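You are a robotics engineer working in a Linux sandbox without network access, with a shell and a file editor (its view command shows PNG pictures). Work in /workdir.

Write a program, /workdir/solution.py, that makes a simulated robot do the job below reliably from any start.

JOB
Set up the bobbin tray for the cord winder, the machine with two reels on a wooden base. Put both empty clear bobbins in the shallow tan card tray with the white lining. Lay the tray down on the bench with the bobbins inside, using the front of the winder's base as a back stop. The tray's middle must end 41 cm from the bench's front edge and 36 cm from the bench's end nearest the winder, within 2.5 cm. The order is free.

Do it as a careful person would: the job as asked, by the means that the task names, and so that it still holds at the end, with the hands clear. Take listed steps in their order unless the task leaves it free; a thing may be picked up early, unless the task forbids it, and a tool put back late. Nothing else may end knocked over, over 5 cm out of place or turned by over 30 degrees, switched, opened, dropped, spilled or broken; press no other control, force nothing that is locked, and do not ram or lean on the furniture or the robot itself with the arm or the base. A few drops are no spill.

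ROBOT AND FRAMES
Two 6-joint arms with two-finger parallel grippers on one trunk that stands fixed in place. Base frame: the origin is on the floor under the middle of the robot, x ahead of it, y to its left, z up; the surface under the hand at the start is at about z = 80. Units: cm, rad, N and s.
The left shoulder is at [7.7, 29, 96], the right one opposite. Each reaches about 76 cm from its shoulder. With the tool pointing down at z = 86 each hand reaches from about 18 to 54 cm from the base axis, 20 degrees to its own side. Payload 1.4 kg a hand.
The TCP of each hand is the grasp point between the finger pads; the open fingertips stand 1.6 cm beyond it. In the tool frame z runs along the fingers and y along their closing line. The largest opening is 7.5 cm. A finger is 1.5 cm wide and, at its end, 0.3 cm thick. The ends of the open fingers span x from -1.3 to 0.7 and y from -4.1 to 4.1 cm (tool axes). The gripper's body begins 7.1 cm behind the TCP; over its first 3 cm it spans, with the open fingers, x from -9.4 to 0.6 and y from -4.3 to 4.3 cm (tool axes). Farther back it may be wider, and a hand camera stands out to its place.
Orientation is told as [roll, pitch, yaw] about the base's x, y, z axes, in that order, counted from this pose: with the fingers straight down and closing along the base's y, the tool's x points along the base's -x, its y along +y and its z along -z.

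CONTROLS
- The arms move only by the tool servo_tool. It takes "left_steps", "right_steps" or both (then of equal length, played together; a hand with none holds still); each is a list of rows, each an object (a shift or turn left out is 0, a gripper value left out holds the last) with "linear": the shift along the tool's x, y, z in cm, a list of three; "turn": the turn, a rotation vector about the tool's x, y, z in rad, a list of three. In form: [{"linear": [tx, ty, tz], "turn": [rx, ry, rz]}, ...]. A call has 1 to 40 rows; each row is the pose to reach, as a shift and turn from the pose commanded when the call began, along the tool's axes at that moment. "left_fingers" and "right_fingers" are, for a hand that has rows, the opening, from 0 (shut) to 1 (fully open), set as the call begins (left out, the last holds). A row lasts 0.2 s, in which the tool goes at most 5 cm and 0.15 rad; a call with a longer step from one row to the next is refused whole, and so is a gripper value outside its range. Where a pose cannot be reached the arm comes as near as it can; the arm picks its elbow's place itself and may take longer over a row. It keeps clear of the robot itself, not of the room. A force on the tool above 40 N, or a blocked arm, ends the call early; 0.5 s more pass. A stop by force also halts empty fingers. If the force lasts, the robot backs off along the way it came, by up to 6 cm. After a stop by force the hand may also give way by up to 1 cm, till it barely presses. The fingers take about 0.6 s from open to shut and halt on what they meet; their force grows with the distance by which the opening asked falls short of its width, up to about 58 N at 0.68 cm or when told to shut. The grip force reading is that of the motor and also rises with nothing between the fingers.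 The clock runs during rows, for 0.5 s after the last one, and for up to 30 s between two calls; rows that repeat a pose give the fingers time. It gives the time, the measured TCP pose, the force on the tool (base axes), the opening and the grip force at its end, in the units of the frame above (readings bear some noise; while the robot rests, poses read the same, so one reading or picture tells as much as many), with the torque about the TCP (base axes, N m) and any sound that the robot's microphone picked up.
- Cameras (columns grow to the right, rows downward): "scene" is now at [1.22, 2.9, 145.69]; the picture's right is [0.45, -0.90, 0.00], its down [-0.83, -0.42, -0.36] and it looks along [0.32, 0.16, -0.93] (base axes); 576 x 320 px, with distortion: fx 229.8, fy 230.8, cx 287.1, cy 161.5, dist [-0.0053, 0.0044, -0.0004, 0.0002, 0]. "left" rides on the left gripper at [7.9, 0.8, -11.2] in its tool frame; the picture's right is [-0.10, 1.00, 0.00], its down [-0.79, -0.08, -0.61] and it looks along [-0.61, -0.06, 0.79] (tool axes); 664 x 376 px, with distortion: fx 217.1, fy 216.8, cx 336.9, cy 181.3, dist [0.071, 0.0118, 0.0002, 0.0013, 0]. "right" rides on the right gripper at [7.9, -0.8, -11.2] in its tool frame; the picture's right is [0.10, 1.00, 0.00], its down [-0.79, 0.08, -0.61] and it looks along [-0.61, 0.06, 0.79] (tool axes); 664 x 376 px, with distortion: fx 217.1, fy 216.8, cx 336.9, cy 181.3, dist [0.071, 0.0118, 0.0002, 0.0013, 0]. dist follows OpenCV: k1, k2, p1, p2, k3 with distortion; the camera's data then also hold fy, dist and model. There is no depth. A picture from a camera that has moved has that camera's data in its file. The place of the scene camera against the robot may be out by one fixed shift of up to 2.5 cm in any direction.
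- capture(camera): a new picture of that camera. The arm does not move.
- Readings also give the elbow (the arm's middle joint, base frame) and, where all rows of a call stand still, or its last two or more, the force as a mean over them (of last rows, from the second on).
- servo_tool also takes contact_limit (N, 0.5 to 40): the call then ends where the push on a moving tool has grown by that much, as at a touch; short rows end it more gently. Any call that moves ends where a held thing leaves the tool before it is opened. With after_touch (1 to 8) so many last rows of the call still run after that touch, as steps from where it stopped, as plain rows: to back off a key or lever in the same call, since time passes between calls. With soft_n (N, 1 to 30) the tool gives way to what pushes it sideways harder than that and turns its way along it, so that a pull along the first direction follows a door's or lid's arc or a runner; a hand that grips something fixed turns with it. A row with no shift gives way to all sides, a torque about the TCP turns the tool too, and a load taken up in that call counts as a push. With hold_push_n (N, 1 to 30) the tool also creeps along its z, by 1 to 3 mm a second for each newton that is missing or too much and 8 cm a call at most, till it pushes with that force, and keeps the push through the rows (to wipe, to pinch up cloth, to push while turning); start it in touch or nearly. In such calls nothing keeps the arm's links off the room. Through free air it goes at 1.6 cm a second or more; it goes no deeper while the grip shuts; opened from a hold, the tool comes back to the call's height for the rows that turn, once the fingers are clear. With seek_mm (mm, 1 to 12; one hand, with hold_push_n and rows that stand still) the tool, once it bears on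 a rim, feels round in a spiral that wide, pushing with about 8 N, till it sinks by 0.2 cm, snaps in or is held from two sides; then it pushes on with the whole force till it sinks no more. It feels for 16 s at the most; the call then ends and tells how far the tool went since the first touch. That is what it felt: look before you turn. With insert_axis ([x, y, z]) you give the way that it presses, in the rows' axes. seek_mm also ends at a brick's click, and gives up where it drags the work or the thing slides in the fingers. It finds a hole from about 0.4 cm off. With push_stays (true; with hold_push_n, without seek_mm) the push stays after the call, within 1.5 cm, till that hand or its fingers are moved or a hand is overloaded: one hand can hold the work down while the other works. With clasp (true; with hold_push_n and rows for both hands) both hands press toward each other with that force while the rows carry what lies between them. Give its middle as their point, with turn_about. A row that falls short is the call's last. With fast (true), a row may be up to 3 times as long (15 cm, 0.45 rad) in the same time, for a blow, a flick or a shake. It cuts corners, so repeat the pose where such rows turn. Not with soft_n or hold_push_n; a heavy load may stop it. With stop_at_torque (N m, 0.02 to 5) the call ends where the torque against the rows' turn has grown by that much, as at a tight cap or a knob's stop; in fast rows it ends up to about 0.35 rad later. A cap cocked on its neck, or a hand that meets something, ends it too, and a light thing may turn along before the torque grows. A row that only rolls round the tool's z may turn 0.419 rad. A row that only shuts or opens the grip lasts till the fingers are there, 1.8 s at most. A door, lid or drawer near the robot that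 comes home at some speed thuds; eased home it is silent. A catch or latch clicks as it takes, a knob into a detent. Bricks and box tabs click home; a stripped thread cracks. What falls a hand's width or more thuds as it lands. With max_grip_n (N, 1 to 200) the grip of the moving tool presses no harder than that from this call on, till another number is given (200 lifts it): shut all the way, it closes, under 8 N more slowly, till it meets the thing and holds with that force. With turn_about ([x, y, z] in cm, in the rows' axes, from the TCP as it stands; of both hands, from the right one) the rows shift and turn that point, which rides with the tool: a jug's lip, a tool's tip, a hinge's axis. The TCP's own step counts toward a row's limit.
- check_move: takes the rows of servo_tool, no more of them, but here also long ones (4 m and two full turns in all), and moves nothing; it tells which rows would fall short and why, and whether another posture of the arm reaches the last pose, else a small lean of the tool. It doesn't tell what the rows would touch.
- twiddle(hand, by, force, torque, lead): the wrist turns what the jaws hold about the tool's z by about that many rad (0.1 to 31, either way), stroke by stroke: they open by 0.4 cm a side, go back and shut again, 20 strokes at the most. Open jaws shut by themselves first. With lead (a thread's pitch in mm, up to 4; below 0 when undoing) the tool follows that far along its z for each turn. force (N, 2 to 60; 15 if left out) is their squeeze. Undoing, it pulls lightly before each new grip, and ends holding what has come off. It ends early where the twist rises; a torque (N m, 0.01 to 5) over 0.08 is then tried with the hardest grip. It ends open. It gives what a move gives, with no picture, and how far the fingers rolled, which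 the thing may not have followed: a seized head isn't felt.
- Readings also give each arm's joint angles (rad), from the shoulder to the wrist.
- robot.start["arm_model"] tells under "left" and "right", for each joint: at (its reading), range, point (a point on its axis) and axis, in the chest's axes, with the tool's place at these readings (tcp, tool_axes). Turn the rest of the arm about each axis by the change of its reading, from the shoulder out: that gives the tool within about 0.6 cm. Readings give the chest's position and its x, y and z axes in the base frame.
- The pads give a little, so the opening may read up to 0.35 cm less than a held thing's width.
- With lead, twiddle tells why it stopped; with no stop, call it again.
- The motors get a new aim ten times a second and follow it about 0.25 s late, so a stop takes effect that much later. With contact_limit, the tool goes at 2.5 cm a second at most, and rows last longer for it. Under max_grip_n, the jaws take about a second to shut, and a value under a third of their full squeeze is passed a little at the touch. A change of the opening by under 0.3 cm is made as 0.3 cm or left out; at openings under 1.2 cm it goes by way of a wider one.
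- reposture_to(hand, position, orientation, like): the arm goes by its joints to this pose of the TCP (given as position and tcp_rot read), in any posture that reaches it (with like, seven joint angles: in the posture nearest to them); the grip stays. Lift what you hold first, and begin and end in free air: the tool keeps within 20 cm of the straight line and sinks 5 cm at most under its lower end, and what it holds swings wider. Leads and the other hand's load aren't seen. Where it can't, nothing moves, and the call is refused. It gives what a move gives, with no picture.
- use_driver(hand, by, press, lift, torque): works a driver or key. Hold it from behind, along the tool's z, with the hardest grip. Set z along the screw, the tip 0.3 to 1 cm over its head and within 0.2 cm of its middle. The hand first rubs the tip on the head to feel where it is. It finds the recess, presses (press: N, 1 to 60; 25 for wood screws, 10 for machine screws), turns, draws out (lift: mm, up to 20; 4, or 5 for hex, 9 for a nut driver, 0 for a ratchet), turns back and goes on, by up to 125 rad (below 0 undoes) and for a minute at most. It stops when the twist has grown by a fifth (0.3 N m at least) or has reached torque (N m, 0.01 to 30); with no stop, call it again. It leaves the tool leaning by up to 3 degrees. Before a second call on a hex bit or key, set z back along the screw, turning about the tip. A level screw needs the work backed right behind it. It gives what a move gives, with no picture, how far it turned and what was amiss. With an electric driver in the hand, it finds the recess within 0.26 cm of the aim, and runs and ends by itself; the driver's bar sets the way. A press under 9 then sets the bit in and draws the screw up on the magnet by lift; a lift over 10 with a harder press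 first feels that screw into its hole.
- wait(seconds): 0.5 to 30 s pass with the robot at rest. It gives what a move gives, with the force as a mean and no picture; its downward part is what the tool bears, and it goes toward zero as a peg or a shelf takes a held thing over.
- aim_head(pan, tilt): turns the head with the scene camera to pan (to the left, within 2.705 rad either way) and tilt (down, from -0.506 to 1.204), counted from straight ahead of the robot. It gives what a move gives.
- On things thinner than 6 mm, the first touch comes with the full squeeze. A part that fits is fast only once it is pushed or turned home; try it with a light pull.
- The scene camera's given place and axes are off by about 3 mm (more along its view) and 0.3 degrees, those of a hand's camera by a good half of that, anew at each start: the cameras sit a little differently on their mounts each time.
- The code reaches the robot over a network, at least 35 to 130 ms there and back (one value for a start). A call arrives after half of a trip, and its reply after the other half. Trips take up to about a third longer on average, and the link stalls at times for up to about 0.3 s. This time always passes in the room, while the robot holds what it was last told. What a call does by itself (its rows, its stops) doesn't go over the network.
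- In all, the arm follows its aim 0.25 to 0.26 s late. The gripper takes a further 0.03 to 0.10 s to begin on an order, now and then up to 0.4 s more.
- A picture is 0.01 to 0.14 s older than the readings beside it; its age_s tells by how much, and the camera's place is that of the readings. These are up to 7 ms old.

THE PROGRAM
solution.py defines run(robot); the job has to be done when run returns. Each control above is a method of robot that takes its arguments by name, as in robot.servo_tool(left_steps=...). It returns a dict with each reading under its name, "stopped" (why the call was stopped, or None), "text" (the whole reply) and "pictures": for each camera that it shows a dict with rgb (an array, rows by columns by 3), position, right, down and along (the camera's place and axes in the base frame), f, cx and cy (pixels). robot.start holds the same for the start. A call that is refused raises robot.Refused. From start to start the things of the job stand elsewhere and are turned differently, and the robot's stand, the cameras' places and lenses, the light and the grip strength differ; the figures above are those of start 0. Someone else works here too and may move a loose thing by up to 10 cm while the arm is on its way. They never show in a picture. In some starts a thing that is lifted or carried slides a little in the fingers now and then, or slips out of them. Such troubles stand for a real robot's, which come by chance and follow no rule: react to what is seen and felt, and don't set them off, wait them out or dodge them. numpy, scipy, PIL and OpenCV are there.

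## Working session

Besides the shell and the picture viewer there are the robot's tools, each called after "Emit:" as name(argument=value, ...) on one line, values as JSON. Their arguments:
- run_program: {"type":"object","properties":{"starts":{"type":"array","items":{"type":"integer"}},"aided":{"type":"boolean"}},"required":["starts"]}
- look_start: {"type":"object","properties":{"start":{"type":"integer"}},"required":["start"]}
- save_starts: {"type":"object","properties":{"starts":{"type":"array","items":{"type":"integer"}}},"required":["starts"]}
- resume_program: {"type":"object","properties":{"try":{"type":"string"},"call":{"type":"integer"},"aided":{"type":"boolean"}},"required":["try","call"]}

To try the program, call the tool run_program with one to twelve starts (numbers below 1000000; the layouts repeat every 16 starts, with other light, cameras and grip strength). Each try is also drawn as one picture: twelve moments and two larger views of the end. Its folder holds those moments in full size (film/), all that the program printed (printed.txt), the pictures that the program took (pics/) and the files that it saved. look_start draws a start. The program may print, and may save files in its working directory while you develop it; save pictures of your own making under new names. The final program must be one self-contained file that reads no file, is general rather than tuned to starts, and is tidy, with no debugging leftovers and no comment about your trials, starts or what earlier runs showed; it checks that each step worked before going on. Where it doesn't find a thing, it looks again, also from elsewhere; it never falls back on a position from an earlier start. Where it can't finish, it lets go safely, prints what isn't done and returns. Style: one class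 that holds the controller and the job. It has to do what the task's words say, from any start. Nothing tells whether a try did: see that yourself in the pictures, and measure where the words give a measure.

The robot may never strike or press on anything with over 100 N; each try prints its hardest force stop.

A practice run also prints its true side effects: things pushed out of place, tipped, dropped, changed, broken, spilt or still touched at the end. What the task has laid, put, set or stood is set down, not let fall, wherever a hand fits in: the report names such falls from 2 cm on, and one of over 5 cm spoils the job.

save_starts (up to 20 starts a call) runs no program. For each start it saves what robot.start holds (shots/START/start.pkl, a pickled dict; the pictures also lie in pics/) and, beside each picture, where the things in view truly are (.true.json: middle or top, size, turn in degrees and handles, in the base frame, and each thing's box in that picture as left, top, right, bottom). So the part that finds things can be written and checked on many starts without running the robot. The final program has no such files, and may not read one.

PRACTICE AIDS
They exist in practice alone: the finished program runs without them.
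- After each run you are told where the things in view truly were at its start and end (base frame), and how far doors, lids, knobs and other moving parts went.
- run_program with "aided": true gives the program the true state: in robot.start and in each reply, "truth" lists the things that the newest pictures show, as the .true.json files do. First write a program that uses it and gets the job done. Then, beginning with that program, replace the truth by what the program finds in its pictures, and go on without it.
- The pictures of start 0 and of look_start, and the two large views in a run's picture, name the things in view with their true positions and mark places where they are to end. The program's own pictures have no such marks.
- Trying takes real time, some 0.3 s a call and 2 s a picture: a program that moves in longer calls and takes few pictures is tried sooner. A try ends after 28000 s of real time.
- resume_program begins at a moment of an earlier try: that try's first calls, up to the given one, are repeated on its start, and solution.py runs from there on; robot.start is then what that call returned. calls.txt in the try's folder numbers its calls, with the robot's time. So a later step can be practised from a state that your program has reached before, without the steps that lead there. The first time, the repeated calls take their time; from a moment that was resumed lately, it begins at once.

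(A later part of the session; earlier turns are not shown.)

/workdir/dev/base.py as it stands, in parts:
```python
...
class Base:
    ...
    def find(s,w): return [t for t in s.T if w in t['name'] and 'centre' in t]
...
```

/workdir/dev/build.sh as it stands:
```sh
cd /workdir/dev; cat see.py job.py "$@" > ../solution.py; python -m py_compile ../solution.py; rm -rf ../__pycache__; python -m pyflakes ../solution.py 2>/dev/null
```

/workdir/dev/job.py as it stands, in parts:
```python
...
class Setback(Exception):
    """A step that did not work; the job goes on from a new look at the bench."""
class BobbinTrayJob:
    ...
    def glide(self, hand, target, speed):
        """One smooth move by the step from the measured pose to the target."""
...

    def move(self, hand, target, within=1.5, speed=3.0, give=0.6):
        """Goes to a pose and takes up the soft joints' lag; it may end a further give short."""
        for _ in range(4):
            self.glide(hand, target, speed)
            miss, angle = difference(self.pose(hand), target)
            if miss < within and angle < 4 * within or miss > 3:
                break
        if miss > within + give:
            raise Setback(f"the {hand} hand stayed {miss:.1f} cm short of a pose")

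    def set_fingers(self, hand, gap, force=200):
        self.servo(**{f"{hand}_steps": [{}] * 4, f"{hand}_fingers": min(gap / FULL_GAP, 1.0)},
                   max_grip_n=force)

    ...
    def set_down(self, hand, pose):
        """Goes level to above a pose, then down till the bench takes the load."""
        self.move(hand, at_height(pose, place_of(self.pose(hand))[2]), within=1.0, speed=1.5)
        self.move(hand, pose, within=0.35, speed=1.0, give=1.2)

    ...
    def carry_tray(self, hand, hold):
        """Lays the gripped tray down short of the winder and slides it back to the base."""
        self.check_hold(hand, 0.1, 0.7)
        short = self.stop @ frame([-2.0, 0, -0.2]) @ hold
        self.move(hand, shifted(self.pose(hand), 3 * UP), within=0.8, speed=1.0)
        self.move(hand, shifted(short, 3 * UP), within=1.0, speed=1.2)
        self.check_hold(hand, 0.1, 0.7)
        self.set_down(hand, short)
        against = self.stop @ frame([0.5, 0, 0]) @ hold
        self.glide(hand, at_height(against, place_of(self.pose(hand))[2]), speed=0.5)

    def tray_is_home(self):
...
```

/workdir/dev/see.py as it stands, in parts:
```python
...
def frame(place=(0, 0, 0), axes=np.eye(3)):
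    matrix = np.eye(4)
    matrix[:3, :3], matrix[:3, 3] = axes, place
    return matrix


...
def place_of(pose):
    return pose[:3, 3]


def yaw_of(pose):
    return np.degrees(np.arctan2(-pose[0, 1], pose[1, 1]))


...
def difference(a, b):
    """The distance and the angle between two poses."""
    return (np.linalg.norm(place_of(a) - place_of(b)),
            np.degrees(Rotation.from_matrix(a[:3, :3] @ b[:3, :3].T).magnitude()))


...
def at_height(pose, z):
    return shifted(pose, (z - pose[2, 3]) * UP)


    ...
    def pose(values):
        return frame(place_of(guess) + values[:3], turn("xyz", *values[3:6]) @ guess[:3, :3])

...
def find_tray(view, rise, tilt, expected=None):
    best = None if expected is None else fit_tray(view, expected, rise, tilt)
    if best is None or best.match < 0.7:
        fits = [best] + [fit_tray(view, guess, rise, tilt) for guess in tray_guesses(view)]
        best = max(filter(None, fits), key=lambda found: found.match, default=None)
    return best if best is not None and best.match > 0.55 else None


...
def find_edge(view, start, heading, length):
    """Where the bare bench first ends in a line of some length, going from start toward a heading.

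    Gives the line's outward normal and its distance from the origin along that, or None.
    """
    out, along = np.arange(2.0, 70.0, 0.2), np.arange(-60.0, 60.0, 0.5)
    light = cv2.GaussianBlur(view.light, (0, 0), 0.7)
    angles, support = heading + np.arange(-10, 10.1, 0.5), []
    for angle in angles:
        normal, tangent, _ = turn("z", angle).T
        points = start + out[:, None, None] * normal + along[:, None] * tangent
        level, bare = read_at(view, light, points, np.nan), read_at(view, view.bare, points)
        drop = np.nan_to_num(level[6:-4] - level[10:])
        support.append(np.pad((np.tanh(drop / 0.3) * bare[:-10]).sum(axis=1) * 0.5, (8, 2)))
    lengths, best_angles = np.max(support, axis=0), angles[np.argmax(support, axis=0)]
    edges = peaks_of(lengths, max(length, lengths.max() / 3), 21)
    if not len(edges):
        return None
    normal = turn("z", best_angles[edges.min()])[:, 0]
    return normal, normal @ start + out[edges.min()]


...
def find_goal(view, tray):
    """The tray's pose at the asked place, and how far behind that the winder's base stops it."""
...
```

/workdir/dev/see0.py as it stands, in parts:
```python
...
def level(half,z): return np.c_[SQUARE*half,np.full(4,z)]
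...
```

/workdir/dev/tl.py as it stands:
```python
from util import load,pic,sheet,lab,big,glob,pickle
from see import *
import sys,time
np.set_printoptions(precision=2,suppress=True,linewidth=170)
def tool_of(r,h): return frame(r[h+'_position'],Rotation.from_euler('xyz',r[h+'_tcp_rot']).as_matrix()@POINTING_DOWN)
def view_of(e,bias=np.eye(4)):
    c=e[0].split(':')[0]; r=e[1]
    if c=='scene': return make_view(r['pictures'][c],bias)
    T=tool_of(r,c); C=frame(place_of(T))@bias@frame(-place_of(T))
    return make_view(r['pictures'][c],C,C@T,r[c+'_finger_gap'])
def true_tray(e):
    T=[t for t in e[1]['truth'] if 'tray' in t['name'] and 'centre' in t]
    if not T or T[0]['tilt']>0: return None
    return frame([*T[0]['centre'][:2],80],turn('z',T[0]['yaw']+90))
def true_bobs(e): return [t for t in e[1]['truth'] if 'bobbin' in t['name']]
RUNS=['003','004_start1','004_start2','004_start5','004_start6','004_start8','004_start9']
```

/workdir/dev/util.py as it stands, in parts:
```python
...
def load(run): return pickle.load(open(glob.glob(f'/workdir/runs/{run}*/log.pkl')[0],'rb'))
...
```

```bash
cd /workdir/runs/005_start2; cut -c1-190 trace.txt | sed 's/bobbin\[/b[/g'
```

```text
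   2.6   park<look_around left [ 27.  38. 102.] p20 y15 err [-0.04 -0.01  0.1 ] 0.5 F [0.8, -0.6, 1.3] gap 7.5  
   4.0   fingers left 7.5 -> 7.5 0.0
   5.9   park<look_around right [ 27. -38. 102.] p20 y-15 err [ 0.03 -0.08 -0.03] 0.3 F [2.2, -2.7, 1.0] gap 7.5  
   7.3   fingers right 7.5 -> 7.5 0.0
   8.6 look 0 scene look_around<survey b[ 50.6 -16.3  82.2]y1.0t0 b[49.1 20.6 82.2]y74.0t0 tray[42.3 -4.2 81.9]y-90.0t0
   8.6 SURVEY tray [43.38 -5.18 80.  ] 0.1 m0.78 stop [71.95  3.22 80.  ] goal [70.18  3.22 80.  ] [50.39 19.64 82.19]S m0.95 [ 51.87 -17.42  82.2 ]S m0.94 [ 62.06 -27.05  81.46]L47 m0.65
  20.6   work_with<work_with left [36.33 -5.18 97.  ] p25 y-0 err [-0.13  0.06  0.39] 0.8 F [-3.1, 5.5, -2.6] gap 7.5  
  20.6 look 1 left calibrate<calibrate b[ 50.6 -16.3  82.2]y1.0t0 b[49.1 20.6 82.2]y74.0t0 tray[42.3 -4.2 81.9]y-90.0t0
  20.6 CAL left [ 1.81 -0.46  0.19] [ 2.38 -1.19  0.49] m0.77
  20.6 INSIDE
  23.8   pick_bobbin<bring_bobbin left [46.69 19.64 97.  ] p15 y-0 err [-0.07 -0.08  0.08] 0.7 F [-5.8, 1.2, -2.1] gap 7.5  
  23.8 look 2 left spot_bobbin<spot_bobbin b[ 50.6 -16.3  82.2]y1.0t0 b[49.1 20.6 82.2]y74.0t0 tray[42.3 -4.2 81.9]y-90.0t0
  23.8 SPOT [51.72 19.9  82.13]S m0.91
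  26.1   fingers left 5.3 -> 5.31 0.1
  27.8   pick_bobbin<bring_bobbin left [51.72 19.9  88.13] p15 y-0 err [-0.45  0.02  0.05] 0.7 F [-6.0, 0.6, -0.6] gap 5.31  
  27.8 look 3 left spot_bobbin<spot_bobbin b[ 50.6 -16.3  82.2]y1.0t0 b[56.9 20.7 82.2]y79.0t0 tray[42.3 -4.2 81.9]y-90.0t0
  27.8 SETBACK no bobbin is where one was expected
  29.9   park<look_around left [44.89 19.92 97.  ] p14 y0 err [ 0.71  0.13 -0.65] 0.4 F [7.1, 0.0, -0.3] gap 5.31  
  32.5   park<look_around left [ 27.  38. 102.] p20 y15 err [-0.09 -0.02  0.34] 0.4 F [2.5, -0.1, 1.8] gap 5.31  
  34.2   fingers left 7.5 -> 7.5 0.0
  35.3 look 4 scene look_around<survey b[ 50.6 -16.3  82.2]y1.0t0 b[56.9 20.7 82.2]y79.0t0 tray[42.3 -4.2 81.9]y-90.0t0
  35.3 SURVEY tray [43.38 -5.19 80.  ] 0.1 m0.78 stop [71.95  3.22 80.  ] goal [70.18  3.22 80.  ] [58.28 19.81 82.19]S m0.94 [ 51.9  -17.43  82.2 ]S m0.93 [ 61.86 -26.84  81.45]L49 m0.67 [1
  44.2   work_with<work_with left [39.33 -5.19 97.  ] p15 y-0 err [-0.16  0.07  0.58] 0.7 F [-1.7, 4.9, -1.1] gap 7.5  
  44.2 look 5 left calibrate<calibrate b[ 50.6 -16.3  82.2]y1.0t0 b[56.9 20.7 82.2]y79.0t0 tray[42.3 -4.2 81.9]y-90.0t0
  44.2 CAL left [ 1.86 -0.18  0.08] [ 1.84 -0.59  0.18] m0.72
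  44.2 INSIDE
  47.7   pick_bobbin<bring_bobbin left [54.64 20.45 97.  ] p15 y-10 err [-0.06 -0.19  0.13] 0.4 F [-10.7, 2.0, -4.1] gap 7.5  
  47.7 look 6 left spot_bobbin<spot_bobbin b[ 50.6 -16.3  82.2]y1.0t0 b[56.9 20.7 82.2]y79.0t0 tray[42.3 -4.2 81.9]y-90.0t0
  47.7 SPOT [59.63 20.2  81.85]S m0.94
  50.0   fingers left 5.3 -> 5.31 0.0
  51.6   pick_bobbin<bring_bobbin left [59.63 20.2  87.85] p30 y-10 err [-0.22 -0.12 -0.95] 1.3 F [10.1, -2.3, -0.2] gap 5.31  
  52.7   pick_bobbin<bring_bobbin left [59.63 20.2  87.85] p30 y-10 err [-0.16 -0.06 -0.42] 0.1 F [-5.2, 0.3, -1.5] gap 5.31  
  52.7 look 7 left spot_bobbin<spot_bobbin b[ 50.6 -16.3  82.2]y1.0t0 b[56.9 20.7 82.2]y79.0t0 tray[42.3 -4.2 81.9]y-90.0t0
  52.7 SPOT [59.48 20.72 82.27]S m0.88
  55.0   pick_bobbin<bring_bobbin left [59.48 20.72 83.27] p30 y-10 err [0.47 0.05 1.75] 1.7 F [-0.3, -0.8, 2.2] gap 5.31  
  56.2   pick_bobbin<bring_bobbin left [59.48 20.72 83.27] p30 y-10 err [ 0.01  0.06 -0.08] 0.2 F [0.4, -0.3, 1.2] gap 5.31  
  56.2 look 8 left spot_bobbin<spot_bobbin b[ 50.6 -16.3  82.2]y1.0t0 b[56.9 20.7 82.2]y79.0t0 tray[42.3 -4.2 81.9]y-90.0t0
  56.2 SPOT [59.31 20.67 82.4 ]S m0.83
  60.4   fingers left 0 -> 2.65 13.7
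  62.0   carry_bobbin<bring_bobbin left [59.35 20.86 87.67] p30 y-10 err [-0.29  0.01 -1.73] 1.7 F [0.7, 0.4, -3.0] gap 2.65  
  63.4   carry_bobbin<bring_bobbin left [59.35 20.86 87.67] p30 y-10 err [ 0.12 -0.14  0.33] 0.3 F [10.9, -0.6, 0.0] gap 2.65  
  67.0   carry_bobbin<bring_bobbin left [43.38 -2.19 87.67] p30 y-0 err [-0.01  0.19  0.9 ] 1.3 F [-4.1, 4.9, -1.1] gap 2.65  
  68.0   carry_bobbin<bring_bobbin left [43.38 -2.19 87.67] p30 y-0 err [0.11 0.14 0.06] 0.3 F [-4.2, 5.2, 0.6] gap 2.65  
  68.0 look 9 left carry_bobbin<bring_bobbin b[ 50.6 -16.3  82.2]y1.0t0 b[41.5 -1.5 87.3]y88.0t3 tray[42.3 -4.2 81.9]y-90.0t0
  69.6   set_down<carry_bobbin left [43.6  -1.93 87.73] p30 y-0 err [-0.05 -0.1   0.05] 0.3 F [-3.1, 4.0, 0.0] gap 2.65  
  71.4   set_down<carry_bobbin left [43.6  -1.93 83.11] p30 y-0 err [ 0.13 -0.3   0.39] 0.6 F [1.2, -1.4, 0.7] gap 2.65  
  72.5   set_down<carry_bobbin left [43.6  -1.93 83.11] p30 y-0 err [-0.01 -0.05 -0.1 ] 0.2 F [0.2, -1.7, 2.7] gap 2.65  
  74.1   fingers left 4.0 -> 3.93 0.0
  76.0   park<look_around left [43.56 -1.87 89.  ] p29 y-0 err [-0.31  0.35 -1.53] 2.0 F [-0.1, -1.1, -2.7] gap 3.93  
  77.2   park<look_around left [43.56 -1.87 89.  ] p29 y-0 err [-0.05  0.04 -0.03] 0.1 F [1.4, -0.8, -1.8] gap 3.93  
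  78.6   park<look_around left [39.46 -1.83 97.  ] p29 y-0 err [ 0.1  -0.03 -0.06] 0.4 F [1.1, -2.7, -1.9] gap 3.93  
  82.5   park<look_around left [ 27.  38. 102.] p20 y15 err [-0.28 -0.06  0.09] 1.1 F [0.7, -1.0, -1.0] gap 3.93  
  84.1   fingers left 7.5 -> 7.5 0.0
  85.2 look 10 scene look_around<survey b[ 50.6 -16.3  82.2]y1.0t0 b[41.6 -1.5 82.5]y88.0t0 tray[42.3 -4.2 81.9]y-90.0t0
  85.2 SURVEY tray [43.38 -5.19 80.  ] 0.0 m0.79 stop [71.95  3.22 80.  ] goal [70.18  3.22 80.  ] [ 51.88 -17.39  82.2 ]S m0.93 [ 62.01 -26.87  81.45]L49 m0.70
  93.1   work_with<work_with right [39.33 -5.19 97.  ] p15 y-0 err [ 0.19 -0.33  0.23] 0.4 F [-4.9, -4.8, -3.4] gap 7.5  
  93.1 look 11 right calibrate<calibrate b[ 50.6 -16.3  82.2]y1.0t0 b[41.6 -1.5 82.5]y88.0t0 tray[42.3 -4.2 81.9]y-90.0t0
  93.1 CAL right [ 1.6  -0.63  0.3 ] [-2.14  1.2  -2.17] m0.74
  93.1 INSIDE [-0.65  2.65  2.45]
  95.5   pick_bobbin<bring_bobbin right [ 48.19 -17.39  97.  ] p15 y-0 err [-0.33  0.13  0.19] 0.3 F [0.8, 1.6, 0.2] gap 7.5  
  95.5 look 12 right spot_bobbin<spot_bobbin b[ 50.6 -16.3  82.2]y1.0t0 b[41.6 -1.5 82.5]y88.0t0 tray[42.3 -4.2 81.9]y-90.0t0
  95.5 SPOT [ 52.12 -17.5   82.02]S m0.93
  97.7   fingers right 5.3 -> 5.31 0.1
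  99.5   pick_bobbin<bring_bobbin right [ 52.12 -17.5   88.02] p15 y10 err [0.27 0.25 0.29] 0.6 F [-8.5, -2.1, -0.6] gap 5.31  
  99.5 look 13 right spot_bobbin<spot_bobbin b[ 50.6 -16.3  82.2]y1.0t0 b[41.6 -1.5 82.5]y88.0t0 tray[42.3 -4.2 81.9]y-90.0t0
  99.5 SPOT [ 52.34 -17.14  82.18]S m0.92
 102.0   pick_bobbin<bring_bobbin right [ 52.34 -17.14  83.18] p15 y10 err [ 0.14 -0.01  0.15] 0.2 F [2.5, 1.1, 1.6] gap 5.31  
 102.0 look 14 right spot_bobbin<spot_bobbin b[ 50.6 -16.3  82.2]y1.0t0 b[41.6 -1.5 82.5]y88.0t0 tray[42.3 -4.2 81.9]y-90.0t0
 102.0 SPOT [ 52.39 -16.9   82.44]S m0.91
 105.7   fingers right 0 -> 2.69 13.9
 107.4   carry_bobbin<bring_bobbin right [ 52.32 -17.18  87.77] p15 y10 err [-0.24 -0.12 -1.33] 1.4 F [0.3, -0.8, -2.2] gap 2.69  
 108.4   carry_bobbin<bring_bobbin right [ 52.32 -17.18  87.77] p15 y10 err [0.01 0.02 0.15] 0.2 F [-0.2, -0.5, -0.8] gap 2.69  
 110.7   carry_bobbin<bring_bobbin right [43.38 -8.19 87.77] p15 y-0 err [ 0.18 -0.13  0.12] 0.3 F [5.1, 2.9, -0.4] gap 2.69  
 110.7 look 15 right carry_bobbin<bring_bobbin b[42.  -7.9 87. ]y-9.0t1 b[41.6 -1.5 82.5]y88.0t0 tray[42.3 -4.2 81.9]y-90.0t0
 112.3   set_down<carry_bobbin right [43.73 -7.78 87.89] p15 y-0 err [-0.13 -0.11  0.26] 0.7 F [-3.9, -3.4, -2.3] gap 2.69  
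 114.1   set_down<carry_bobbin right [43.73 -7.78 83.19] p15 y-0 err [0.36 0.18 0.8 ] 1.1 F [-2.0, -1.3, 2.2] gap 2.69  
 115.1   set_down<carry_bobbin right [43.73 -7.78 83.19] p15 y-0 err [0.04 0.05 0.09] 0.3 F [-1.9, -0.9, 2.2] gap 2.69  
 116.8   fingers right 4.0 -> 3.99 0.1
 118.4   park<look_around right [43.67 -7.8  89.  ] p14 y-0 err [-0.29 -0.19 -1.33] 1.8 F [0.9, 0.5, -2.5] gap 3.99  
 120.1   park<look_around right [39.36 -7.99 97.  ] p13 y-0 err [-0.04 -0.05  0.12] 0.4 F [-0.7, -0.6, -3.1] gap 3.99  
 123.1   park<look_around right [ 27. -38. 102.] p20 y-15 err [-0.22  0.23 -0.12] 1.0 F [1.3, 0.9, -2.2] gap 3.99  
 124.7   fingers right 7.5 -> 7.49 0.1
 125.9 look 16 scene look_around<survey b[42.2 -7.3 82.5]y-9.0t0 b[41.6 -1.5 82.5]y88.0t0 tray[42.3 -4.2 81.9]y-90.0t0
 125.9 SURVEY tray [43.38 -5.18 80.  ] -0.1 m0.79 stop [71.95  3.22 80.  ] goal [70.18  3.22 80.  ] [ 62.04 -27.02  81.46]L48 m0.64
 133.8   work_with<work_with left [39.33 -5.18 97.  ] p15 y-0 err [0.12 0.18 0.55] 0.8 F [-5.6, 5.8, -2.8] gap 7.5  
 133.8 look 17 left calibrate<calibrate b[42.2 -7.3 82.5]y-9.0t0 b[41.6 -1.5 82.5]y88.0t0 tray[42.3 -4.2 81.9]y-90.0t0
 133.8 CAL left [ 1.84 -0.18  0.17] [ 1.89 -0.56 -0.02] m0.73
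 133.8 INSIDE [ 0.   -2.99  2.45] [-0.65  2.65  2.45]
 136.2   fingers left 2.6 -> 2.6 0.0
 138.4   bring_tray<run left [39.4   3.35 88.1 ] p50 y-0 err [-0.1  -0.12 -0.7 ] 1.0 F [3.4, -3.7, 0.2] gap 2.6  
 139.4   bring_tray<run left [39.4   3.35 88.1 ] p50 y-0 err [ 0.04 -0.01  0.01] 0.2 F [2.0, -2.9, -1.1] gap 2.6  
 139.4 look 18 left calibrate<calibrate b[42.2 -7.3 82.5]y-9.0t0 b[41.6 -1.5 82.5]y88.0t0 tray[42.3 -4.2 81.9]y-90.0t0
 139.4 CAL left [ 1.43 -0.61  0.05] [ 2.35 -0.97  1.41] m0.61
 141.7   bring_tray<run left [41.4   3.35 86.1 ] p50 y-0 err [-0.05  0.01  0.73] 1.2 F [-1.1, -0.6, -0.2] gap 2.6  
 142.7   bring_tray<run left [41.4   3.35 86.1 ] p50 y-0 err [-0.06  0.15 -0.17] 0.4 F [-4.9, 4.9, 0.4] gap 2.6  
 144.4   bring_tray<run left [41.4   3.35 82.6 ] p50 y-0 err [ 0.23 -0.31  0.35] 0.3 F [-0.8, 0.5, 3.4] gap 2.6  
 145.4   bring_tray<run left [41.4   3.35 82.6 ] p50 y-0 err [ 0.02 -0.04 -0.04] 0.1 F [0.5, -0.4, 2.6] gap 2.6  
 147.4   fingers left 0 -> 0.24 31.6
 149.1   carry_tray<bring_tray left [41.29  3.43 85.37] p50 y-0 err [-0.44  0.58 -1.37] 2.1 F [-0.3, -0.7, -3.3] gap 0.24  
 150.3   carry_tray<bring_tray left [41.29  3.43 85.37] p50 y-0 err [0.08 0.01 0.1 ] 0.2 F [-0.3, 0.4, -2.4] gap 0.24  
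 156.0   carry_tray<bring_tray left [67.85 11.82 85.17] p50 y0 err [-0.04 -0.45  1.5 ] 1.7 F [-7.1, 1.4, 0.8] gap 0.24  
 157.2   carry_tray<bring_tray left [67.85 11.82 85.17] p50 y0 err [-0.1   0.04 -0.22] 0.4 F [-8.7, 2.6, -0.2] gap 0.24  
 158.2   set_down<carry_tray left [67.85 11.82 84.95] p50 y0 err [ 0.12 -0.01  0.12] 0.3 F [-6.6, 1.9, -0.2] gap 0.24  
 159.7   set_down<carry_tray left [67.85 11.82 82.17] p50 y0 err [ 0.35 -0.11  0.77] 0.8 F [-3.9, 0.9, 3.5] gap 0.24  
 160.7   set_down<carry_tray left [67.85 11.82 82.17] p50 y0 err [ 0.5  -0.09  0.6 ] 1.7 F [-5.8, 1.5, 2.5] gap 0.24  
 161.8   set_down<carry_tray left [67.85 11.82 82.17] p50 y0 err [ 0.49 -0.12  0.6 ] 1.3 F [-9.6, 2.5, 2.0] gap 0.24  
 162.8   set_down<carry_tray left [67.85 11.82 82.17] p50 y0 err [ 0.58 -0.09  0.57] 1.7 F [8.0, -2.4, 2.7] gap 0.24  
 164.4   carry_tray<bring_tray left [70.35 11.82 82.74] p50 y0 err [-0.64 -0.06  0.21] 1.0 F [-11.4, 3.5, 5.1] gap 0.24  
 166.1   fingers left 2.6 -> 2.65 0.5
 167.9   park<look_around left [69.61 11.85 89.  ] p48 y0 err [-0.77  0.25 -3.14] 3.7 F [-9.6, 2.7, -2.2] gap 2.65  
 167.9 SETBACK the left hand stayed 3.2 cm short of a pose
 169.3   park<look_around left [68.84 12.1  89.  ] p45 y0 err [ 0.16 -0.01  0.72] 0.8 F [-2.2, 1.8, -2.0] gap 2.65  
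 171.2   park<look_around left [57.3  12.09 97.  ] p46 y0 err [ 0.22  0.16 -0.21] 0.5 F [7.3, -2.5, 0.6] gap 2.65  
 174.8   park<look_around left [ 27.  38. 102.] p20 y15 err [-0.18 -0.11 -0.03] 0.4 F [1.6, -0.3, -0.8] gap 2.65  
 176.7   fingers left 7.5 -> 7.49 0.0
 177.8 look 19 scene look_around<survey b[69.8  0.6 82.5]y-8.0t0 b[69.   6.4 82.5]y89.0t0 tray[69.8  3.7 81.9]y-89.0t0
 177.8 SURVEY tray [71.1   2.83 80.  ] 1.2 m0.77 stop [71.95  3.22 80.  ] goal [70.18  3.22 80.  ] [ 62.01 -27.01  81.45]L46 m0.67
 187.1   work_with<work_with left [55.98  2.83 97.  ] p45 y-0 err [-0.18  0.16  0.8 ] 0.9 F [-6.7, 5.1, -2.7] gap 7.49  
 187.1 look 20 left calibrate<calibrate b[69.8  0.6 82.5]y-8.0t0 b[69.   6.4 82.5]y89.0t0 tray[69.8  3.7 81.9]y-89.0t0
 187.1 CAL left [ 1.64 -0.84  0.2 ] [2.54 0.93 2.15] m0.74
 187.1 INSIDE [ 0.33 -3.32  2.45] [0.   2.65 2.45]
 191.8   park<look_around left [ 27.  38. 102.] p20 y15 err [ 0.06 -0.22 -0.24] 0.9 F [0.0, -0.9, -2.1] gap 7.49  
 193.2   fingers left 7.5 -> 7.49 0.1
 194.3 look 21 scene look_around<survey b[69.8  0.6 82.5]y-8.0t0 b[69.   6.4 82.5]y89.0t0 tray[69.8  3.7 81.9]y-89.0t0
 194.3 SURVEY tray [71.09  2.82 80.  ] 1.4 m0.77 stop [71.95  3.22 80.  ] goal [70.18  3.22 80.  ] [ 61.96 -26.87  81.46]L46 m0.72
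```

```bash
cd /workdir/dev; python - <<'E'
s=open('job.py').read()
a=s.index("    def move("); b=s.index("    def set_fingers")
s=s[:a]+'''    def move(self, hand, target, within=1.5, speed=3.0, give=0.6, tries=4):
        """Goes to a pose and takes up the soft joints' lag; it may end a further give short."""
        miss = np.inf
        for _ in range(tries):
            self.glide(hand, target, speed)
            before, (miss, angle) = miss, difference(self.pose(hand), target)
            blocked = miss > min(max(0.75 * before, 1.0), 4.5)
            if blocked or miss < within and angle < 4 * within:
                break
        if miss > within + give:
            raise Setback(f"the {hand} hand stayed {miss:.1f} cm short of a pose")

'''+s[b:]
s=s.replace("self.move(hand, pose, within=0.35, speed=1.0, give=1.2)","self.move(hand, pose, within=0.35, speed=1.0, give=1.2, tries=2)")
s=s.replace('''        against = self.stop @ frame([0.5, 0, 0]) @ hold
        self.glide(hand, at_height(against, place_of(self.pose(hand))[2]), speed=0.5)
''','''        against = at_height(self.stop @ frame([0.7, 0, 0]) @ hold, place_of(self.pose(hand))[2])
        self.move(hand, against, within=0.4, speed=0.5, give=2.0, tries=2)
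''')
open('job.py','w').write(s)
s=open('see.py').read()
s=s.replace("""    light = cv2.GaussianBlur(view.light, (0, 0), 0.7)
""","""    light = cv2.GaussianBlur(np.exp(view.light), (0, 0), 0.7)
""").replace("""        drop = np.nan_to_num(level[6:-4] - level[10:])
""","""        drop = np.nan_to_num((level[6:-4] - level[10:]) / level[:-10])
""").replace("np.tanh(drop / 0.3)","np.tanh(drop / 0.25)")
open('see.py','w').write(s)
E
cat > t7.py <<'E'
from tl import *
for run in RUNS:
    L=load(run)
    for e in L[1:]:
        T=true_tray(e)
        if e[0]=='scene:first':
            v=view_of(e); tr=find_tray(v,1.5,0.2); fix=frame([0,0,80-tr.pose[2,3]]); v=view_of(e,fix); tr.pose=fix@tr.pose; t0=time.time()
            g,stop=find_goal(v,tr.pose)
            b=[t for t in e[1]['truth'] if 'bench' in t['name']][0]['centre']; G=np.array([b[0]-45.8+41,b[1]+100-36,80])
            off=place_of(T)-place_of(tr.pose)
            print(run,'goal err',place_of(g)+off-G,round(yaw_of(g),1),'stop err',round(g[0,3]+stop+off[0]-G[0]-1.25,2),end=' ')
        if e[0]=='scene:end':
            tr=find_tray(view_of(e,fix),0.02,0.1); print('end err',place_of(tr.pose)+off-place_of(T),'true gap',round(G[0]+1.25-T[0,3],2))
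E
python t7.py
cat > summ.py <<'E'
import sys,re,glob,pickle,numpy as np
for d in sorted(sum((glob.glob(f'/workdir/runs/{a}*') for a in sys.argv[1:]),[])):
    T=open(d+'/trace.txt').read().split('\n'); print('==',d.split('/')[-1])
    for l in T:
        if 'SETBACK' in l or 'OUT' in l: print('  ',l[:170])
    print('   inside',[l.count('[') for l in T if 'INSIDE' in l],'cal',[l.split('m')[-1] for l in T if 'CAL' in l],'spot',[l.split('m')[-1] for l in T if 'SPOT' in l])
    print('   grips',[l.split('->')[1].split()[0] for l in T if 'fingers' in l and ' 0 ->' in l],'tray',[re.search(r'(left|right) .*?(p\d+)',l).group(1,2) for l in T if 'carry_tray<' in l][-1:], 'end',[l[l.find('b['):] for l in T if 'look' in l and 'scene' in l][-1][:100])
E
sh build.sh hook.py
```

```text
003 goal err [ 0.1 -0.1  0. ] -0.0 stop err 0.23 end err [-0.06 -0.03  0.  ] true gap 0.55
004_start1 goal err [ 0.2 -0.3  0. ] -0.0 stop err 0.33 end err [-0.05 -0.07  0.  ] true gap 17.15
004_start2 goal err [0.1 0.  0. ] -0.0 stop err 0.5 end err [ 0.08 -0.01  0.  ] true gap 0.05
004_start5 goal err [-0.   0.2  0. ] -0.0 stop err 0.52 end err [0.26 0.09 0.  ] true gap 0.15
004_start6 goal err [ 0.23 -0.1   0.  ] -0.5 stop err 0.2 end err [-0.1   0.04  0.  ] true gap 0.05
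004_start8 goal err [ 0.2  -0.09  0.  ] -0.0 stop err 0.19 end err [0.02 0.06 0.  ] true gap 0.25
004_start9 goal err [0.1 0.  0. ] -0.5 stop err 0.45 end err [ 0.12 -0.03  0.  ] true gap 0.25
```

Emit:
run_program(starts=[0,1,3,4,6,7], aided=true)

```text
start 0: the program ran to its end; ended at 154 s after 90 calls; force stops 0; side effects: none; picture: runs/006_start0/film.png
truly, at the start (base frame, cm): empty bobbin middle [47.9, -19.7, 82.2], turned -68.0 degrees; kraft sample tray top [40.7, -2.9, 80.2], turned -90.0 degrees; empty bobbin middle [50.8, 13.1, 82.2], turned 38.0 degrees; kraft sample tray middle [40.7, -2.9, 81.9], turned -90.0 degrees; packing bench middle [68.8, -70.0, 40.0], turned -90.0 degrees; calculator middle [33.0, 20.0, 81.0], turned -96.0 degrees; rubber stamp middle [45.0, 23.0, 83.9], turned -82.0 degrees; order card middle [35.0, -60.0, 80.0], turned -90.0 degrees; bead jar lid middle [59.0, 23.0, 88.9], turned -80.0 degrees; wrapped lilac spool middle [52.7, -50.9, 81.4], turned 174.0 degrees; bead jar middle [59.0, 23.0, 84.6], turned -80.0 degrees; wrapped coral spool middle [53.8, -46.4, 81.4], turned 72.0 degrees; wrapped ivory spool middle [55.4, -35.7, 81.4], turned 46.0 degrees; blossom twin pack middle [58.5, -41.1, 81.4], turned -52.0 degrees; wrapped dusky rose spool middle [54.9, -64.2, 81.5], turned -17.0 degrees; clear pack of orange cord middle [58.7, -53.6, 81.5], turned -90.0 degrees
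truly, at the end (base frame, cm): empty bobbin middle [65.0, -8.5, 82.5], turned -78.0 degrees; kraft sample tray top [65.1, -5.5, 80.2], turned -90.0 degrees; empty bobbin middle [65.1, -2.5, 82.5], turned 48.0 degrees; kraft sample tray middle [65.2, -5.5, 81.9], turned -90.0 degrees; packing bench middle [68.8, -70.0, 40.0], turned -90.0 degrees; calculator middle [33.0, 20.0, 81.0], turned -96.0 degrees; rubber stamp middle [45.0, 23.0, 83.9], turned -82.0 degrees; order card middle [35.0, -60.0, 80.0], turned -90.0 degrees; wrapped coral spool middle [53.8, -46.4, 81.4], turned 72.0 degrees; wrapped ivory spool middle [55.4, -35.7, 81.4], turned 46.0 degrees; wrapped lilac spool middle [52.7, -50.9, 81.4], turned 174.0 degrees; bead jar lid middle [59.0, 23.0, 88.9], turned -80.0 degrees; blossom twin pack middle [58.5, -41.1, 81.4], turned -52.0 degrees; blue cord cone middle [60.5, -30.0, 86.2], turned -90.0 degrees; bead jar middle [59.0, 23.0, 84.6], turned -80.0 degrees; clear pack of orange cord middle [58.7, -53.6, 81.5], turned -90.0 degrees
truly, parts that move: winder crank turns from 0 (shut) to 360 (open) degrees: 0 at the start, -1.6 to 0 on the way, -1.6 at the end; supply reel crank turns from 0 (shut) to 360 (open) degrees: 0 at the start, 0 to 0 on the way, 0 at the end; counter reset button slides from 0 (shut) to 2 (open) mm: -0 at the start, -0 to -0 on the way, -0 at the end
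Done: both bobbins are in the tray, 1.1 cm from the asked place.

start 1: the program ran to its end; ended at 799 s after 373 calls; force stops 0; side effects: winder crank was changed; picture: runs/006_start1/film.png
truly, at the start (base frame, cm): empty bobbin middle [46.4, -17.4, 82.2], turned -112.0 degrees; kraft sample tray top [37.0, 0.1, 80.2], turned -90.0 degrees; empty bobbin middle [45.2, 8.1, 82.2], turned 1.0 degrees; kraft sample tray middle [37.0, 0.1, 81.9], turned -90.0 degrees; packing bench middle [68.8, -70.0, 40.0], turned -90.0 degrees; calculator middle [33.0, 20.0, 81.0], turned -96.0 degrees; rubber stamp middle [45.0, 23.0, 83.9], turned -82.0 degrees; blue cord cone middle [60.5, -30.0, 86.2], turned -90.0 degrees; wrapped ivory spool middle [55.4, -35.7, 81.4], turned 46.0 degrees; bead jar lid middle [59.0, 23.0, 88.9], turned -80.0 degrees; bead jar middle [59.0, 23.0, 84.6], turned -80.0 degrees; blossom twin pack middle [58.5, -41.1, 81.4], turned -52.0 degrees; wrapped coral spool middle [53.8, -46.4, 81.4], turned 72.0 degrees; wrapped lilac spool middle [52.7, -50.9, 81.4], turned 174.0 degrees
truly, at the end (base frame, cm): empty bobbin middle [57.9, 2.1, 82.5], turned -118.0 degrees; kraft sample tray top [59.6, -2.2, 80.2], turned -82.0 degrees; empty bobbin middle [53.5, 8.2, 82.2], turned 45.0 degrees; kraft sample tray middle [59.7, -2.2, 81.9], turned -82.0 degrees; packing bench middle [68.8, -70.0, 40.0], turned -90.0 degrees; calculator middle [33.0, 20.0, 81.0], turned -96.0 degrees; rubber stamp middle [45.0, 23.0, 83.9], turned -82.0 degrees; order card middle [35.0, -60.0, 80.0], turned -90.0 degrees; wrapped coral spool middle [53.8, -46.4, 81.4], turned 72.0 degrees; wrapped ivory spool middle [55.4, -35.7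, 81.4], turned 46.0 degrees; wrapped lilac spool middle [52.7, -50.9, 81.4], turned 174.0 degrees; blossom twin pack middle [58.5, -41.1, 81.4], turned -52.0 degrees; blue cord cone middle [60.5, -30.0, 86.2], turned -90.0 degrees; bead jar lid middle [59.0, 23.0, 88.9], turned -80.0 degrees; bead jar middle [59.0, 23.0, 84.6], turned -80.0 degrees; clear pack of orange cord middle [58.7, -53.6, 81.5], turned -90.0 degrees
truly, parts that move: winder crank turns from 0 (shut) to 360 (open) degrees: 0 at the start, -8.2 to 0 on the way, -8.2 at the end; counter reset button slides from 0 (shut) to 2 (open) mm: -0 at the start, -0 to -0 on the way, -0 at the end; supply reel crank turns from 0 (shut) to 360 (open) degrees: 0 at the start, 0 to 0 on the way, 0 at the end; left cone cupboard door turns from 0 (shut) to 108 (open) degrees: 0 at the start, 0 to 0 on the way, 0 at the end
Setback: no bobbin is where one was expected.
Setback: no bobbin is where one was expected.
Setback: no bobbin is where one was expected.
Setback: no bobbin is where one was expected.
Setback: a bobbin is out of reach.
Setback: no bobbin is where one was expected.
Setback: the right hand stayed 3.0 cm short of a pose.
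Setback: the right hand stayed 4.4 cm short of a pose.
Setback: the tray is not where the bobbin can be put in.
Setback: no bobbin is where one was expected.
Setback: no bobbin is where one was expected.
Setback: no bobbin is where one was expected.
Not done: 1 of the 2 bobbins seen in the tray.
Not done: the tray is not at its place against the winder's base.

start 3: the program ran to its end; ended at 168 s after 95 calls; force stops 0; side effects: none; picture: runs/006_start3/film.png
truly, at the start (base frame, cm): empty bobbin middle [45.9, -25.5, 82.2], turned 87.0 degrees; kraft sample tray top [37.6, -12.9, 80.2], turned -90.0 degrees; kraft sample tray middle [37.6, -12.9, 81.9], turned -90.0 degrees; packing bench middle [68.8, -65.0, 40.0], turned -90.0 degrees; order card middle [35.0, -55.0, 80.0], turned -90.0 degrees; calculator middle [33.0, 25.0, 81.0], turned -96.0 degrees; rubber stamp middle [45.0, 28.0, 83.9], turned -82.0 degrees; marker pen middle [37.0, -75.0, 80.9], turned -90.0 degrees; wrapped lilac spool middle [52.7, -45.9, 81.4], turned 174.0 degrees; wrapped coral spool middle [53.8, -41.4, 81.4], turned 72.0 degrees; wrapped dusky rose spool middle [54.9, -59.2, 81.5], turned -17.0 degrees; clear pack of orange cord middle [58.7, -48.6, 81.5], turned -90.0 degrees; wrapped ivory spool middle [55.4, -30.7, 81.4], turned 46.0 degrees; bead jar middle [59.0, 28.0, 84.6], turned -80.0 degrees; blossom twin pack middle [58.5, -36.1, 81.4], turned -52.0 degrees; wrapped plum spool middle [59.6, -60.4, 81.5], turned -111.0 degrees
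truly, at the end (base frame, cm): empty bobbin middle [64.8, -4.1, 82.5], turned 76.0 degrees; kraft sample tray top [65.1, -1.4, 80.2], turned -90.0 degrees; empty bobbin middle [65.1, 1.4, 82.5], turned 72.0 degrees; kraft sample tray middle [65.2, -1.4, 81.9], turned -90.0 degrees; packing bench middle [68.8, -65.0, 40.0], turned -90.0 degrees; calculator middle [33.0, 25.0, 81.0], turned -96.0 degrees; order card middle [35.0, -55.0, 80.0], turned -90.0 degrees; rubber stamp middle [45.0, 28.0, 83.9], turned -82.0 degrees; wrapped lilac spool middle [52.7, -45.9, 81.4], turned 174.0 degrees; wrapped coral spool middle [53.8, -41.4, 81.4], turned 72.0 degrees; bead jar lid middle [59.0, 28.0, 88.9], turned -80.0 degrees; wrapped ivory spool middle [55.4, -30.7, 81.4], turned 46.0 degrees; bead jar middle [59.0, 28.0, 84.6], turned -80.0 degrees; blossom twin pack middle [58.5, -36.1, 81.4], turned -52.0 degrees; clear pack of orange cord middle [58.7, -48.6, 81.5], turned -90.0 degrees; wrapped dusky rose spool middle [54.9, -59.2, 81.5], turned -17.0 degrees
truly, parts that move: winder crank turns from 0 (shut) to 360 (open) degrees: 0 at the start, 0 to 0 on the way, 0 at the end; counter reset button slides from 0 (shut) to 2 (open) mm: -0 at the start, -0 to -0 on the way, -0 at the end; supply reel crank turns from 0 (shut) to 360 (open) degrees: 0 at the start, 0 to 0 on the way, 0 at the end
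Setback: the left hand stayed 3.2 cm short of a pose.
Done: both bobbins are in the tray, 0.9 cm from the asked place.

start 4: the program ran to its end; ended at 198 s after 109 calls; force stops 0; side effects: none; picture: runs/006_start4/film.png
truly, at the start (base frame, cm): empty bobbin middle [44.3, -25.5, 82.2], turned 85.0 degrees; kraft sample tray top [38.7, -6.6, 80.2], turned -90.0 degrees; empty bobbin middle [43.0, 13.5, 82.2], turned -38.0 degrees; kraft sample tray middle [38.7, -6.6, 81.9], turned -90.0 degrees; packing bench middle [63.8, -70.0, 40.0], turned -90.0 degrees; calculator middle [28.0, 20.0, 81.0], turned -96.0 degrees; order card middle [30.0, -60.0, 80.0], turned -90.0 degrees; rubber stamp middle [40.0, 23.0, 83.9], turned -82.0 degrees; wrapped lilac spool middle [47.7, -50.9, 81.4], turned 174.0 degrees; wrapped coral spool middle [48.8, -46.4, 81.4], turned 72.0 degrees; bead jar lid middle [54.0, 23.0, 88.9], turned -80.0 degrees; wrapped ivory spool middle [50.4, -35.7, 81.4], turned 46.0 degrees; wrapped dusky rose spool middle [49.9, -64.2, 81.5], turned -17.0 degrees; clear pack of orange cord middle [53.7, -53.6, 81.5], turned -90.0 degrees; blossom twin pack middle [53.5, -41.1, 81.4], turned -52.0 degrees; bead jar middle [54.0, 23.0, 84.6], turned -80.0 degrees
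truly, at the end (base frame, cm): empty bobbin middle [60.3, -9.5, 82.5], turned 84.0 degrees; kraft sample tray top [60.1, -6.3, 80.2], turned -90.0 degrees; empty bobbin middle [59.9, -3.9, 82.5], turned -27.0 degrees; kraft sample tray middle [60.2, -6.3, 81.9], turned -90.0 degrees; packing bench middle [63.8, -70.0, 40.0], turned -90.0 degrees; rubber stamp middle [40.0, 23.0, 83.9], turned -82.0 degrees; calculator middle [28.0, 20.0, 81.0], turned -96.0 degrees; wrapped ivory spool middle [50.4, -35.7, 81.4], turned 46.0 degrees; wrapped coral spool middle [48.8, -46.4, 81.4], turned 72.0 degrees; wrapped lilac spool middle [47.7, -50.9, 81.4], turned 174.0 degrees; order card middle [30.0, -60.0, 80.0], turned -90.0 degrees; bead jar lid middle [54.0, 23.0, 88.9], turned -80.0 degrees; blue cord cone middle [55.5, -30.0, 86.2], turned -90.0 degrees; blossom twin pack middle [53.5, -41.1, 81.4], turned -52.0 degrees; bead jar middle [54.0, 23.0, 84.6], turned -80.0 degrees; clear pack of orange cord middle [53.7, -53.6, 81.5], turned -90.0 degrees
truly, parts that move: counter reset button slides from 0 (shut) to 2 (open) mm: -0 at the start, -0 to -0 on the way, -0 at the end; supply reel crank turns from 0 (shut) to 360 (open) degrees: 0 at the start, 0 to 0 on the way, 0 at the end; winder crank turns from 0 (shut) to 360 (open) degrees: 0 at the start, 0 to 0 on the way, 0 at the end
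Setback: no bobbin is where one was expected.
Done: both bobbins are in the tray, 1.1 cm from the asked place.

start 6: the program ran to its end; ended at 180 s after 107 calls; force stops 0; side effects: none; picture: runs/006_start6/film.png
truly, at the start (base frame, cm): empty bobbin middle [44.5, -27.4, 82.2], turned 108.0 degrees; kraft sample tray top [35.2, -9.7, 80.2], turned -90.0 degrees; empty bobbin middle [47.0, -0.6, 82.2], turned -28.0 degrees; kraft sample tray middle [35.2, -9.7, 81.9], turned -90.0 degrees; packing bench middle [63.8, -70.0, 40.0], turned -90.0 degrees; order card middle [30.0, -60.0, 80.0], turned -90.0 degrees; calculator middle [28.0, 20.0, 81.0], turned -96.0 degrees; rubber stamp middle [40.0, 23.0, 83.9], turned -82.0 degrees; wrapped lilac spool middle [47.7, -50.9, 81.4], turned 174.0 degrees; wrapped coral spool middle [48.8, -46.4, 81.4], turned 72.0 degrees; bead jar lid middle [54.0, 23.0, 88.9], turned -80.0 degrees; wrapped dusky rose spool middle [49.9, -64.2, 81.5], turned -17.0 degrees; marker pen middle [32.0, -80.0, 80.9], turned -90.0 degrees; clear pack of orange cord middle [53.7, -53.6, 81.5], turned -90.0 degrees; wrapped ivory spool middle [50.4, -35.7, 81.4], turned 46.0 degrees; bead jar middle [54.0, 23.0, 84.6], turned -80.0 degrees
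truly, at the end (base frame, cm): empty bobbin middle [59.8, -9.7, 82.5], turned 107.0 degrees; kraft sample tray top [59.9, -6.7, 80.2], turned -92.0 degrees; empty bobbin middle [60.1, -3.9, 82.5], turned -7.0 degrees; kraft sample tray middle [60.0, -6.7, 81.9], turned -92.0 degrees; packing bench middle [63.8, -70.0, 40.0], turned -90.0 degrees; calculator middle [28.0, 20.0, 81.0], turned -96.0 degrees; rubber stamp middle [40.0, 23.0, 83.9], turned -82.0 degrees; order card middle [30.0, -60.0, 80.0], turned -90.0 degrees; wrapped coral spool middle [48.8, -46.4, 81.4], turned 72.0 degrees; wrapped ivory spool middle [50.4, -35.7, 81.4], turned 46.0 degrees; wrapped lilac spool middle [47.7, -50.9, 81.4], turned 174.0 degrees; bead jar lid middle [54.0, 23.0, 88.9], turned -80.0 degrees; blossom twin pack middle [53.5, -41.1, 81.4], turned -52.0 degrees; blue cord cone middle [55.5, -30.0, 86.2], turned -90.0 degrees; bead jar middle [54.0, 23.0, 84.6], turned -80.0 degrees; clear pack of orange cord middle [53.7, -53.6, 81.5], turned -90.0 degrees
truly, parts that move: winder crank turns from 0 (shut) to 360 (open) degrees: 0 at the start, 0 to 0 on the way, 0 at the end; counter reset button slides from 0 (shut) to 2 (open) mm: -0 at the start, -0 to -0 on the way, -0 at the end; supply reel crank turns from 0 (shut) to 360 (open) degrees: 0 at the start, 0 to 0 on the way, 0 at the end
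Setback: no bobbin is where one was expected.
Done: both bobbins are in the tray, 0.9 cm from the asked place.

start 7: the program ran to its end; ended at 161 s after 95 calls; force stops 0; side effects: none; picture: runs/006_start7/film.png
truly, at the start (base frame, cm): empty bobbin middle [50.1, -10.7, 82.2], turned -5.0 degrees; kraft sample tray top [42.7, 2.6, 80.2], turned -90.0 degrees; empty bobbin middle [47.6, 17.3, 82.2], turned -177.0 degrees; kraft sample tray middle [42.7, 2.6, 81.9], turned -90.0 degrees; packing bench middle [73.8, -60.0, 40.0], turned -90.0 degrees; order card middle [40.0, -50.0, 80.0], turned -90.0 degrees; calculator middle [38.0, 30.0, 81.0], turned -96.0 degrees; rubber stamp middle [50.0, 33.0, 83.9], turned -82.0 degrees; marker pen middle [42.0, -70.0, 80.9], turned -90.0 degrees; wrapped lilac spool middle [57.7, -40.9, 81.4], turned 174.0 degrees; wrapped coral spool middle [58.8, -36.4, 81.4], turned 72.0 degrees; wrapped dusky rose spool middle [59.9, -54.2, 81.5], turned -17.0 degrees; bead jar lid middle [64.0, 33.0, 88.9], turned -80.0 degrees; clear pack of orange cord middle [63.7, -43.6, 81.5], turned -90.0 degrees; bead jar middle [64.0, 33.0, 84.6], turned -80.0 degrees; wrapped ivory spool middle [60.4, -25.7, 81.4], turned 46.0 degrees
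truly, at the end (base frame, cm): empty bobbin middle [68.6, -1.0, 82.5], turned -32.0 degrees; kraft sample tray top [70.0, 3.8, 80.2], turned -90.0 degrees; empty bobbin middle [69.1, 6.1, 82.5], turned -172.0 degrees; kraft sample tray middle [70.0, 3.8, 81.9], turned -90.0 degrees; packing bench middle [73.8, -60.0, 40.0], turned -90.0 degrees; calculator middle [38.0, 30.0, 81.0], turned -96.0 degrees; order card middle [40.0, -50.0, 80.0], turned -90.0 degrees; rubber stamp middle [50.0, 33.0, 83.9], turned -82.0 degrees; wrapped lilac spool middle [57.7, -40.9, 81.4], turned 174.0 degrees; wrapped coral spool middle [58.8, -36.4, 81.4], turned 72.0 degrees; bead jar lid middle [64.0, 33.0, 88.9], turned -80.0 degrees; bead jar middle [64.0, 33.0, 84.6], turned -80.0 degrees; wrapped ivory spool middle [60.4, -25.7, 81.4], turned 46.0 degrees; marker pen middle [42.0, -70.0, 80.9], turned -90.0 degrees; wrapped dusky rose spool middle [59.9, -54.2, 81.5], turned -17.0 degrees; blossom twin pack middle [63.5, -31.1, 81.4], turned -52.0 degrees
truly, parts that move: counter reset button slides from 0 (shut) to 2 (open) mm: -0 at the start, -0 to -0 on the way, -0 at the end; winder crank turns from 0 (shut) to 360 (open) degrees: 0 at the start, 0 to 0 on the way, 0 at the end; supply reel crank turns from 0 (shut) to 360 (open) degrees: 0 at the start, 0 to 0 on the way, 0 at the end
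Done: both bobbins are in the tray, 1.0 cm from the asked place.
```

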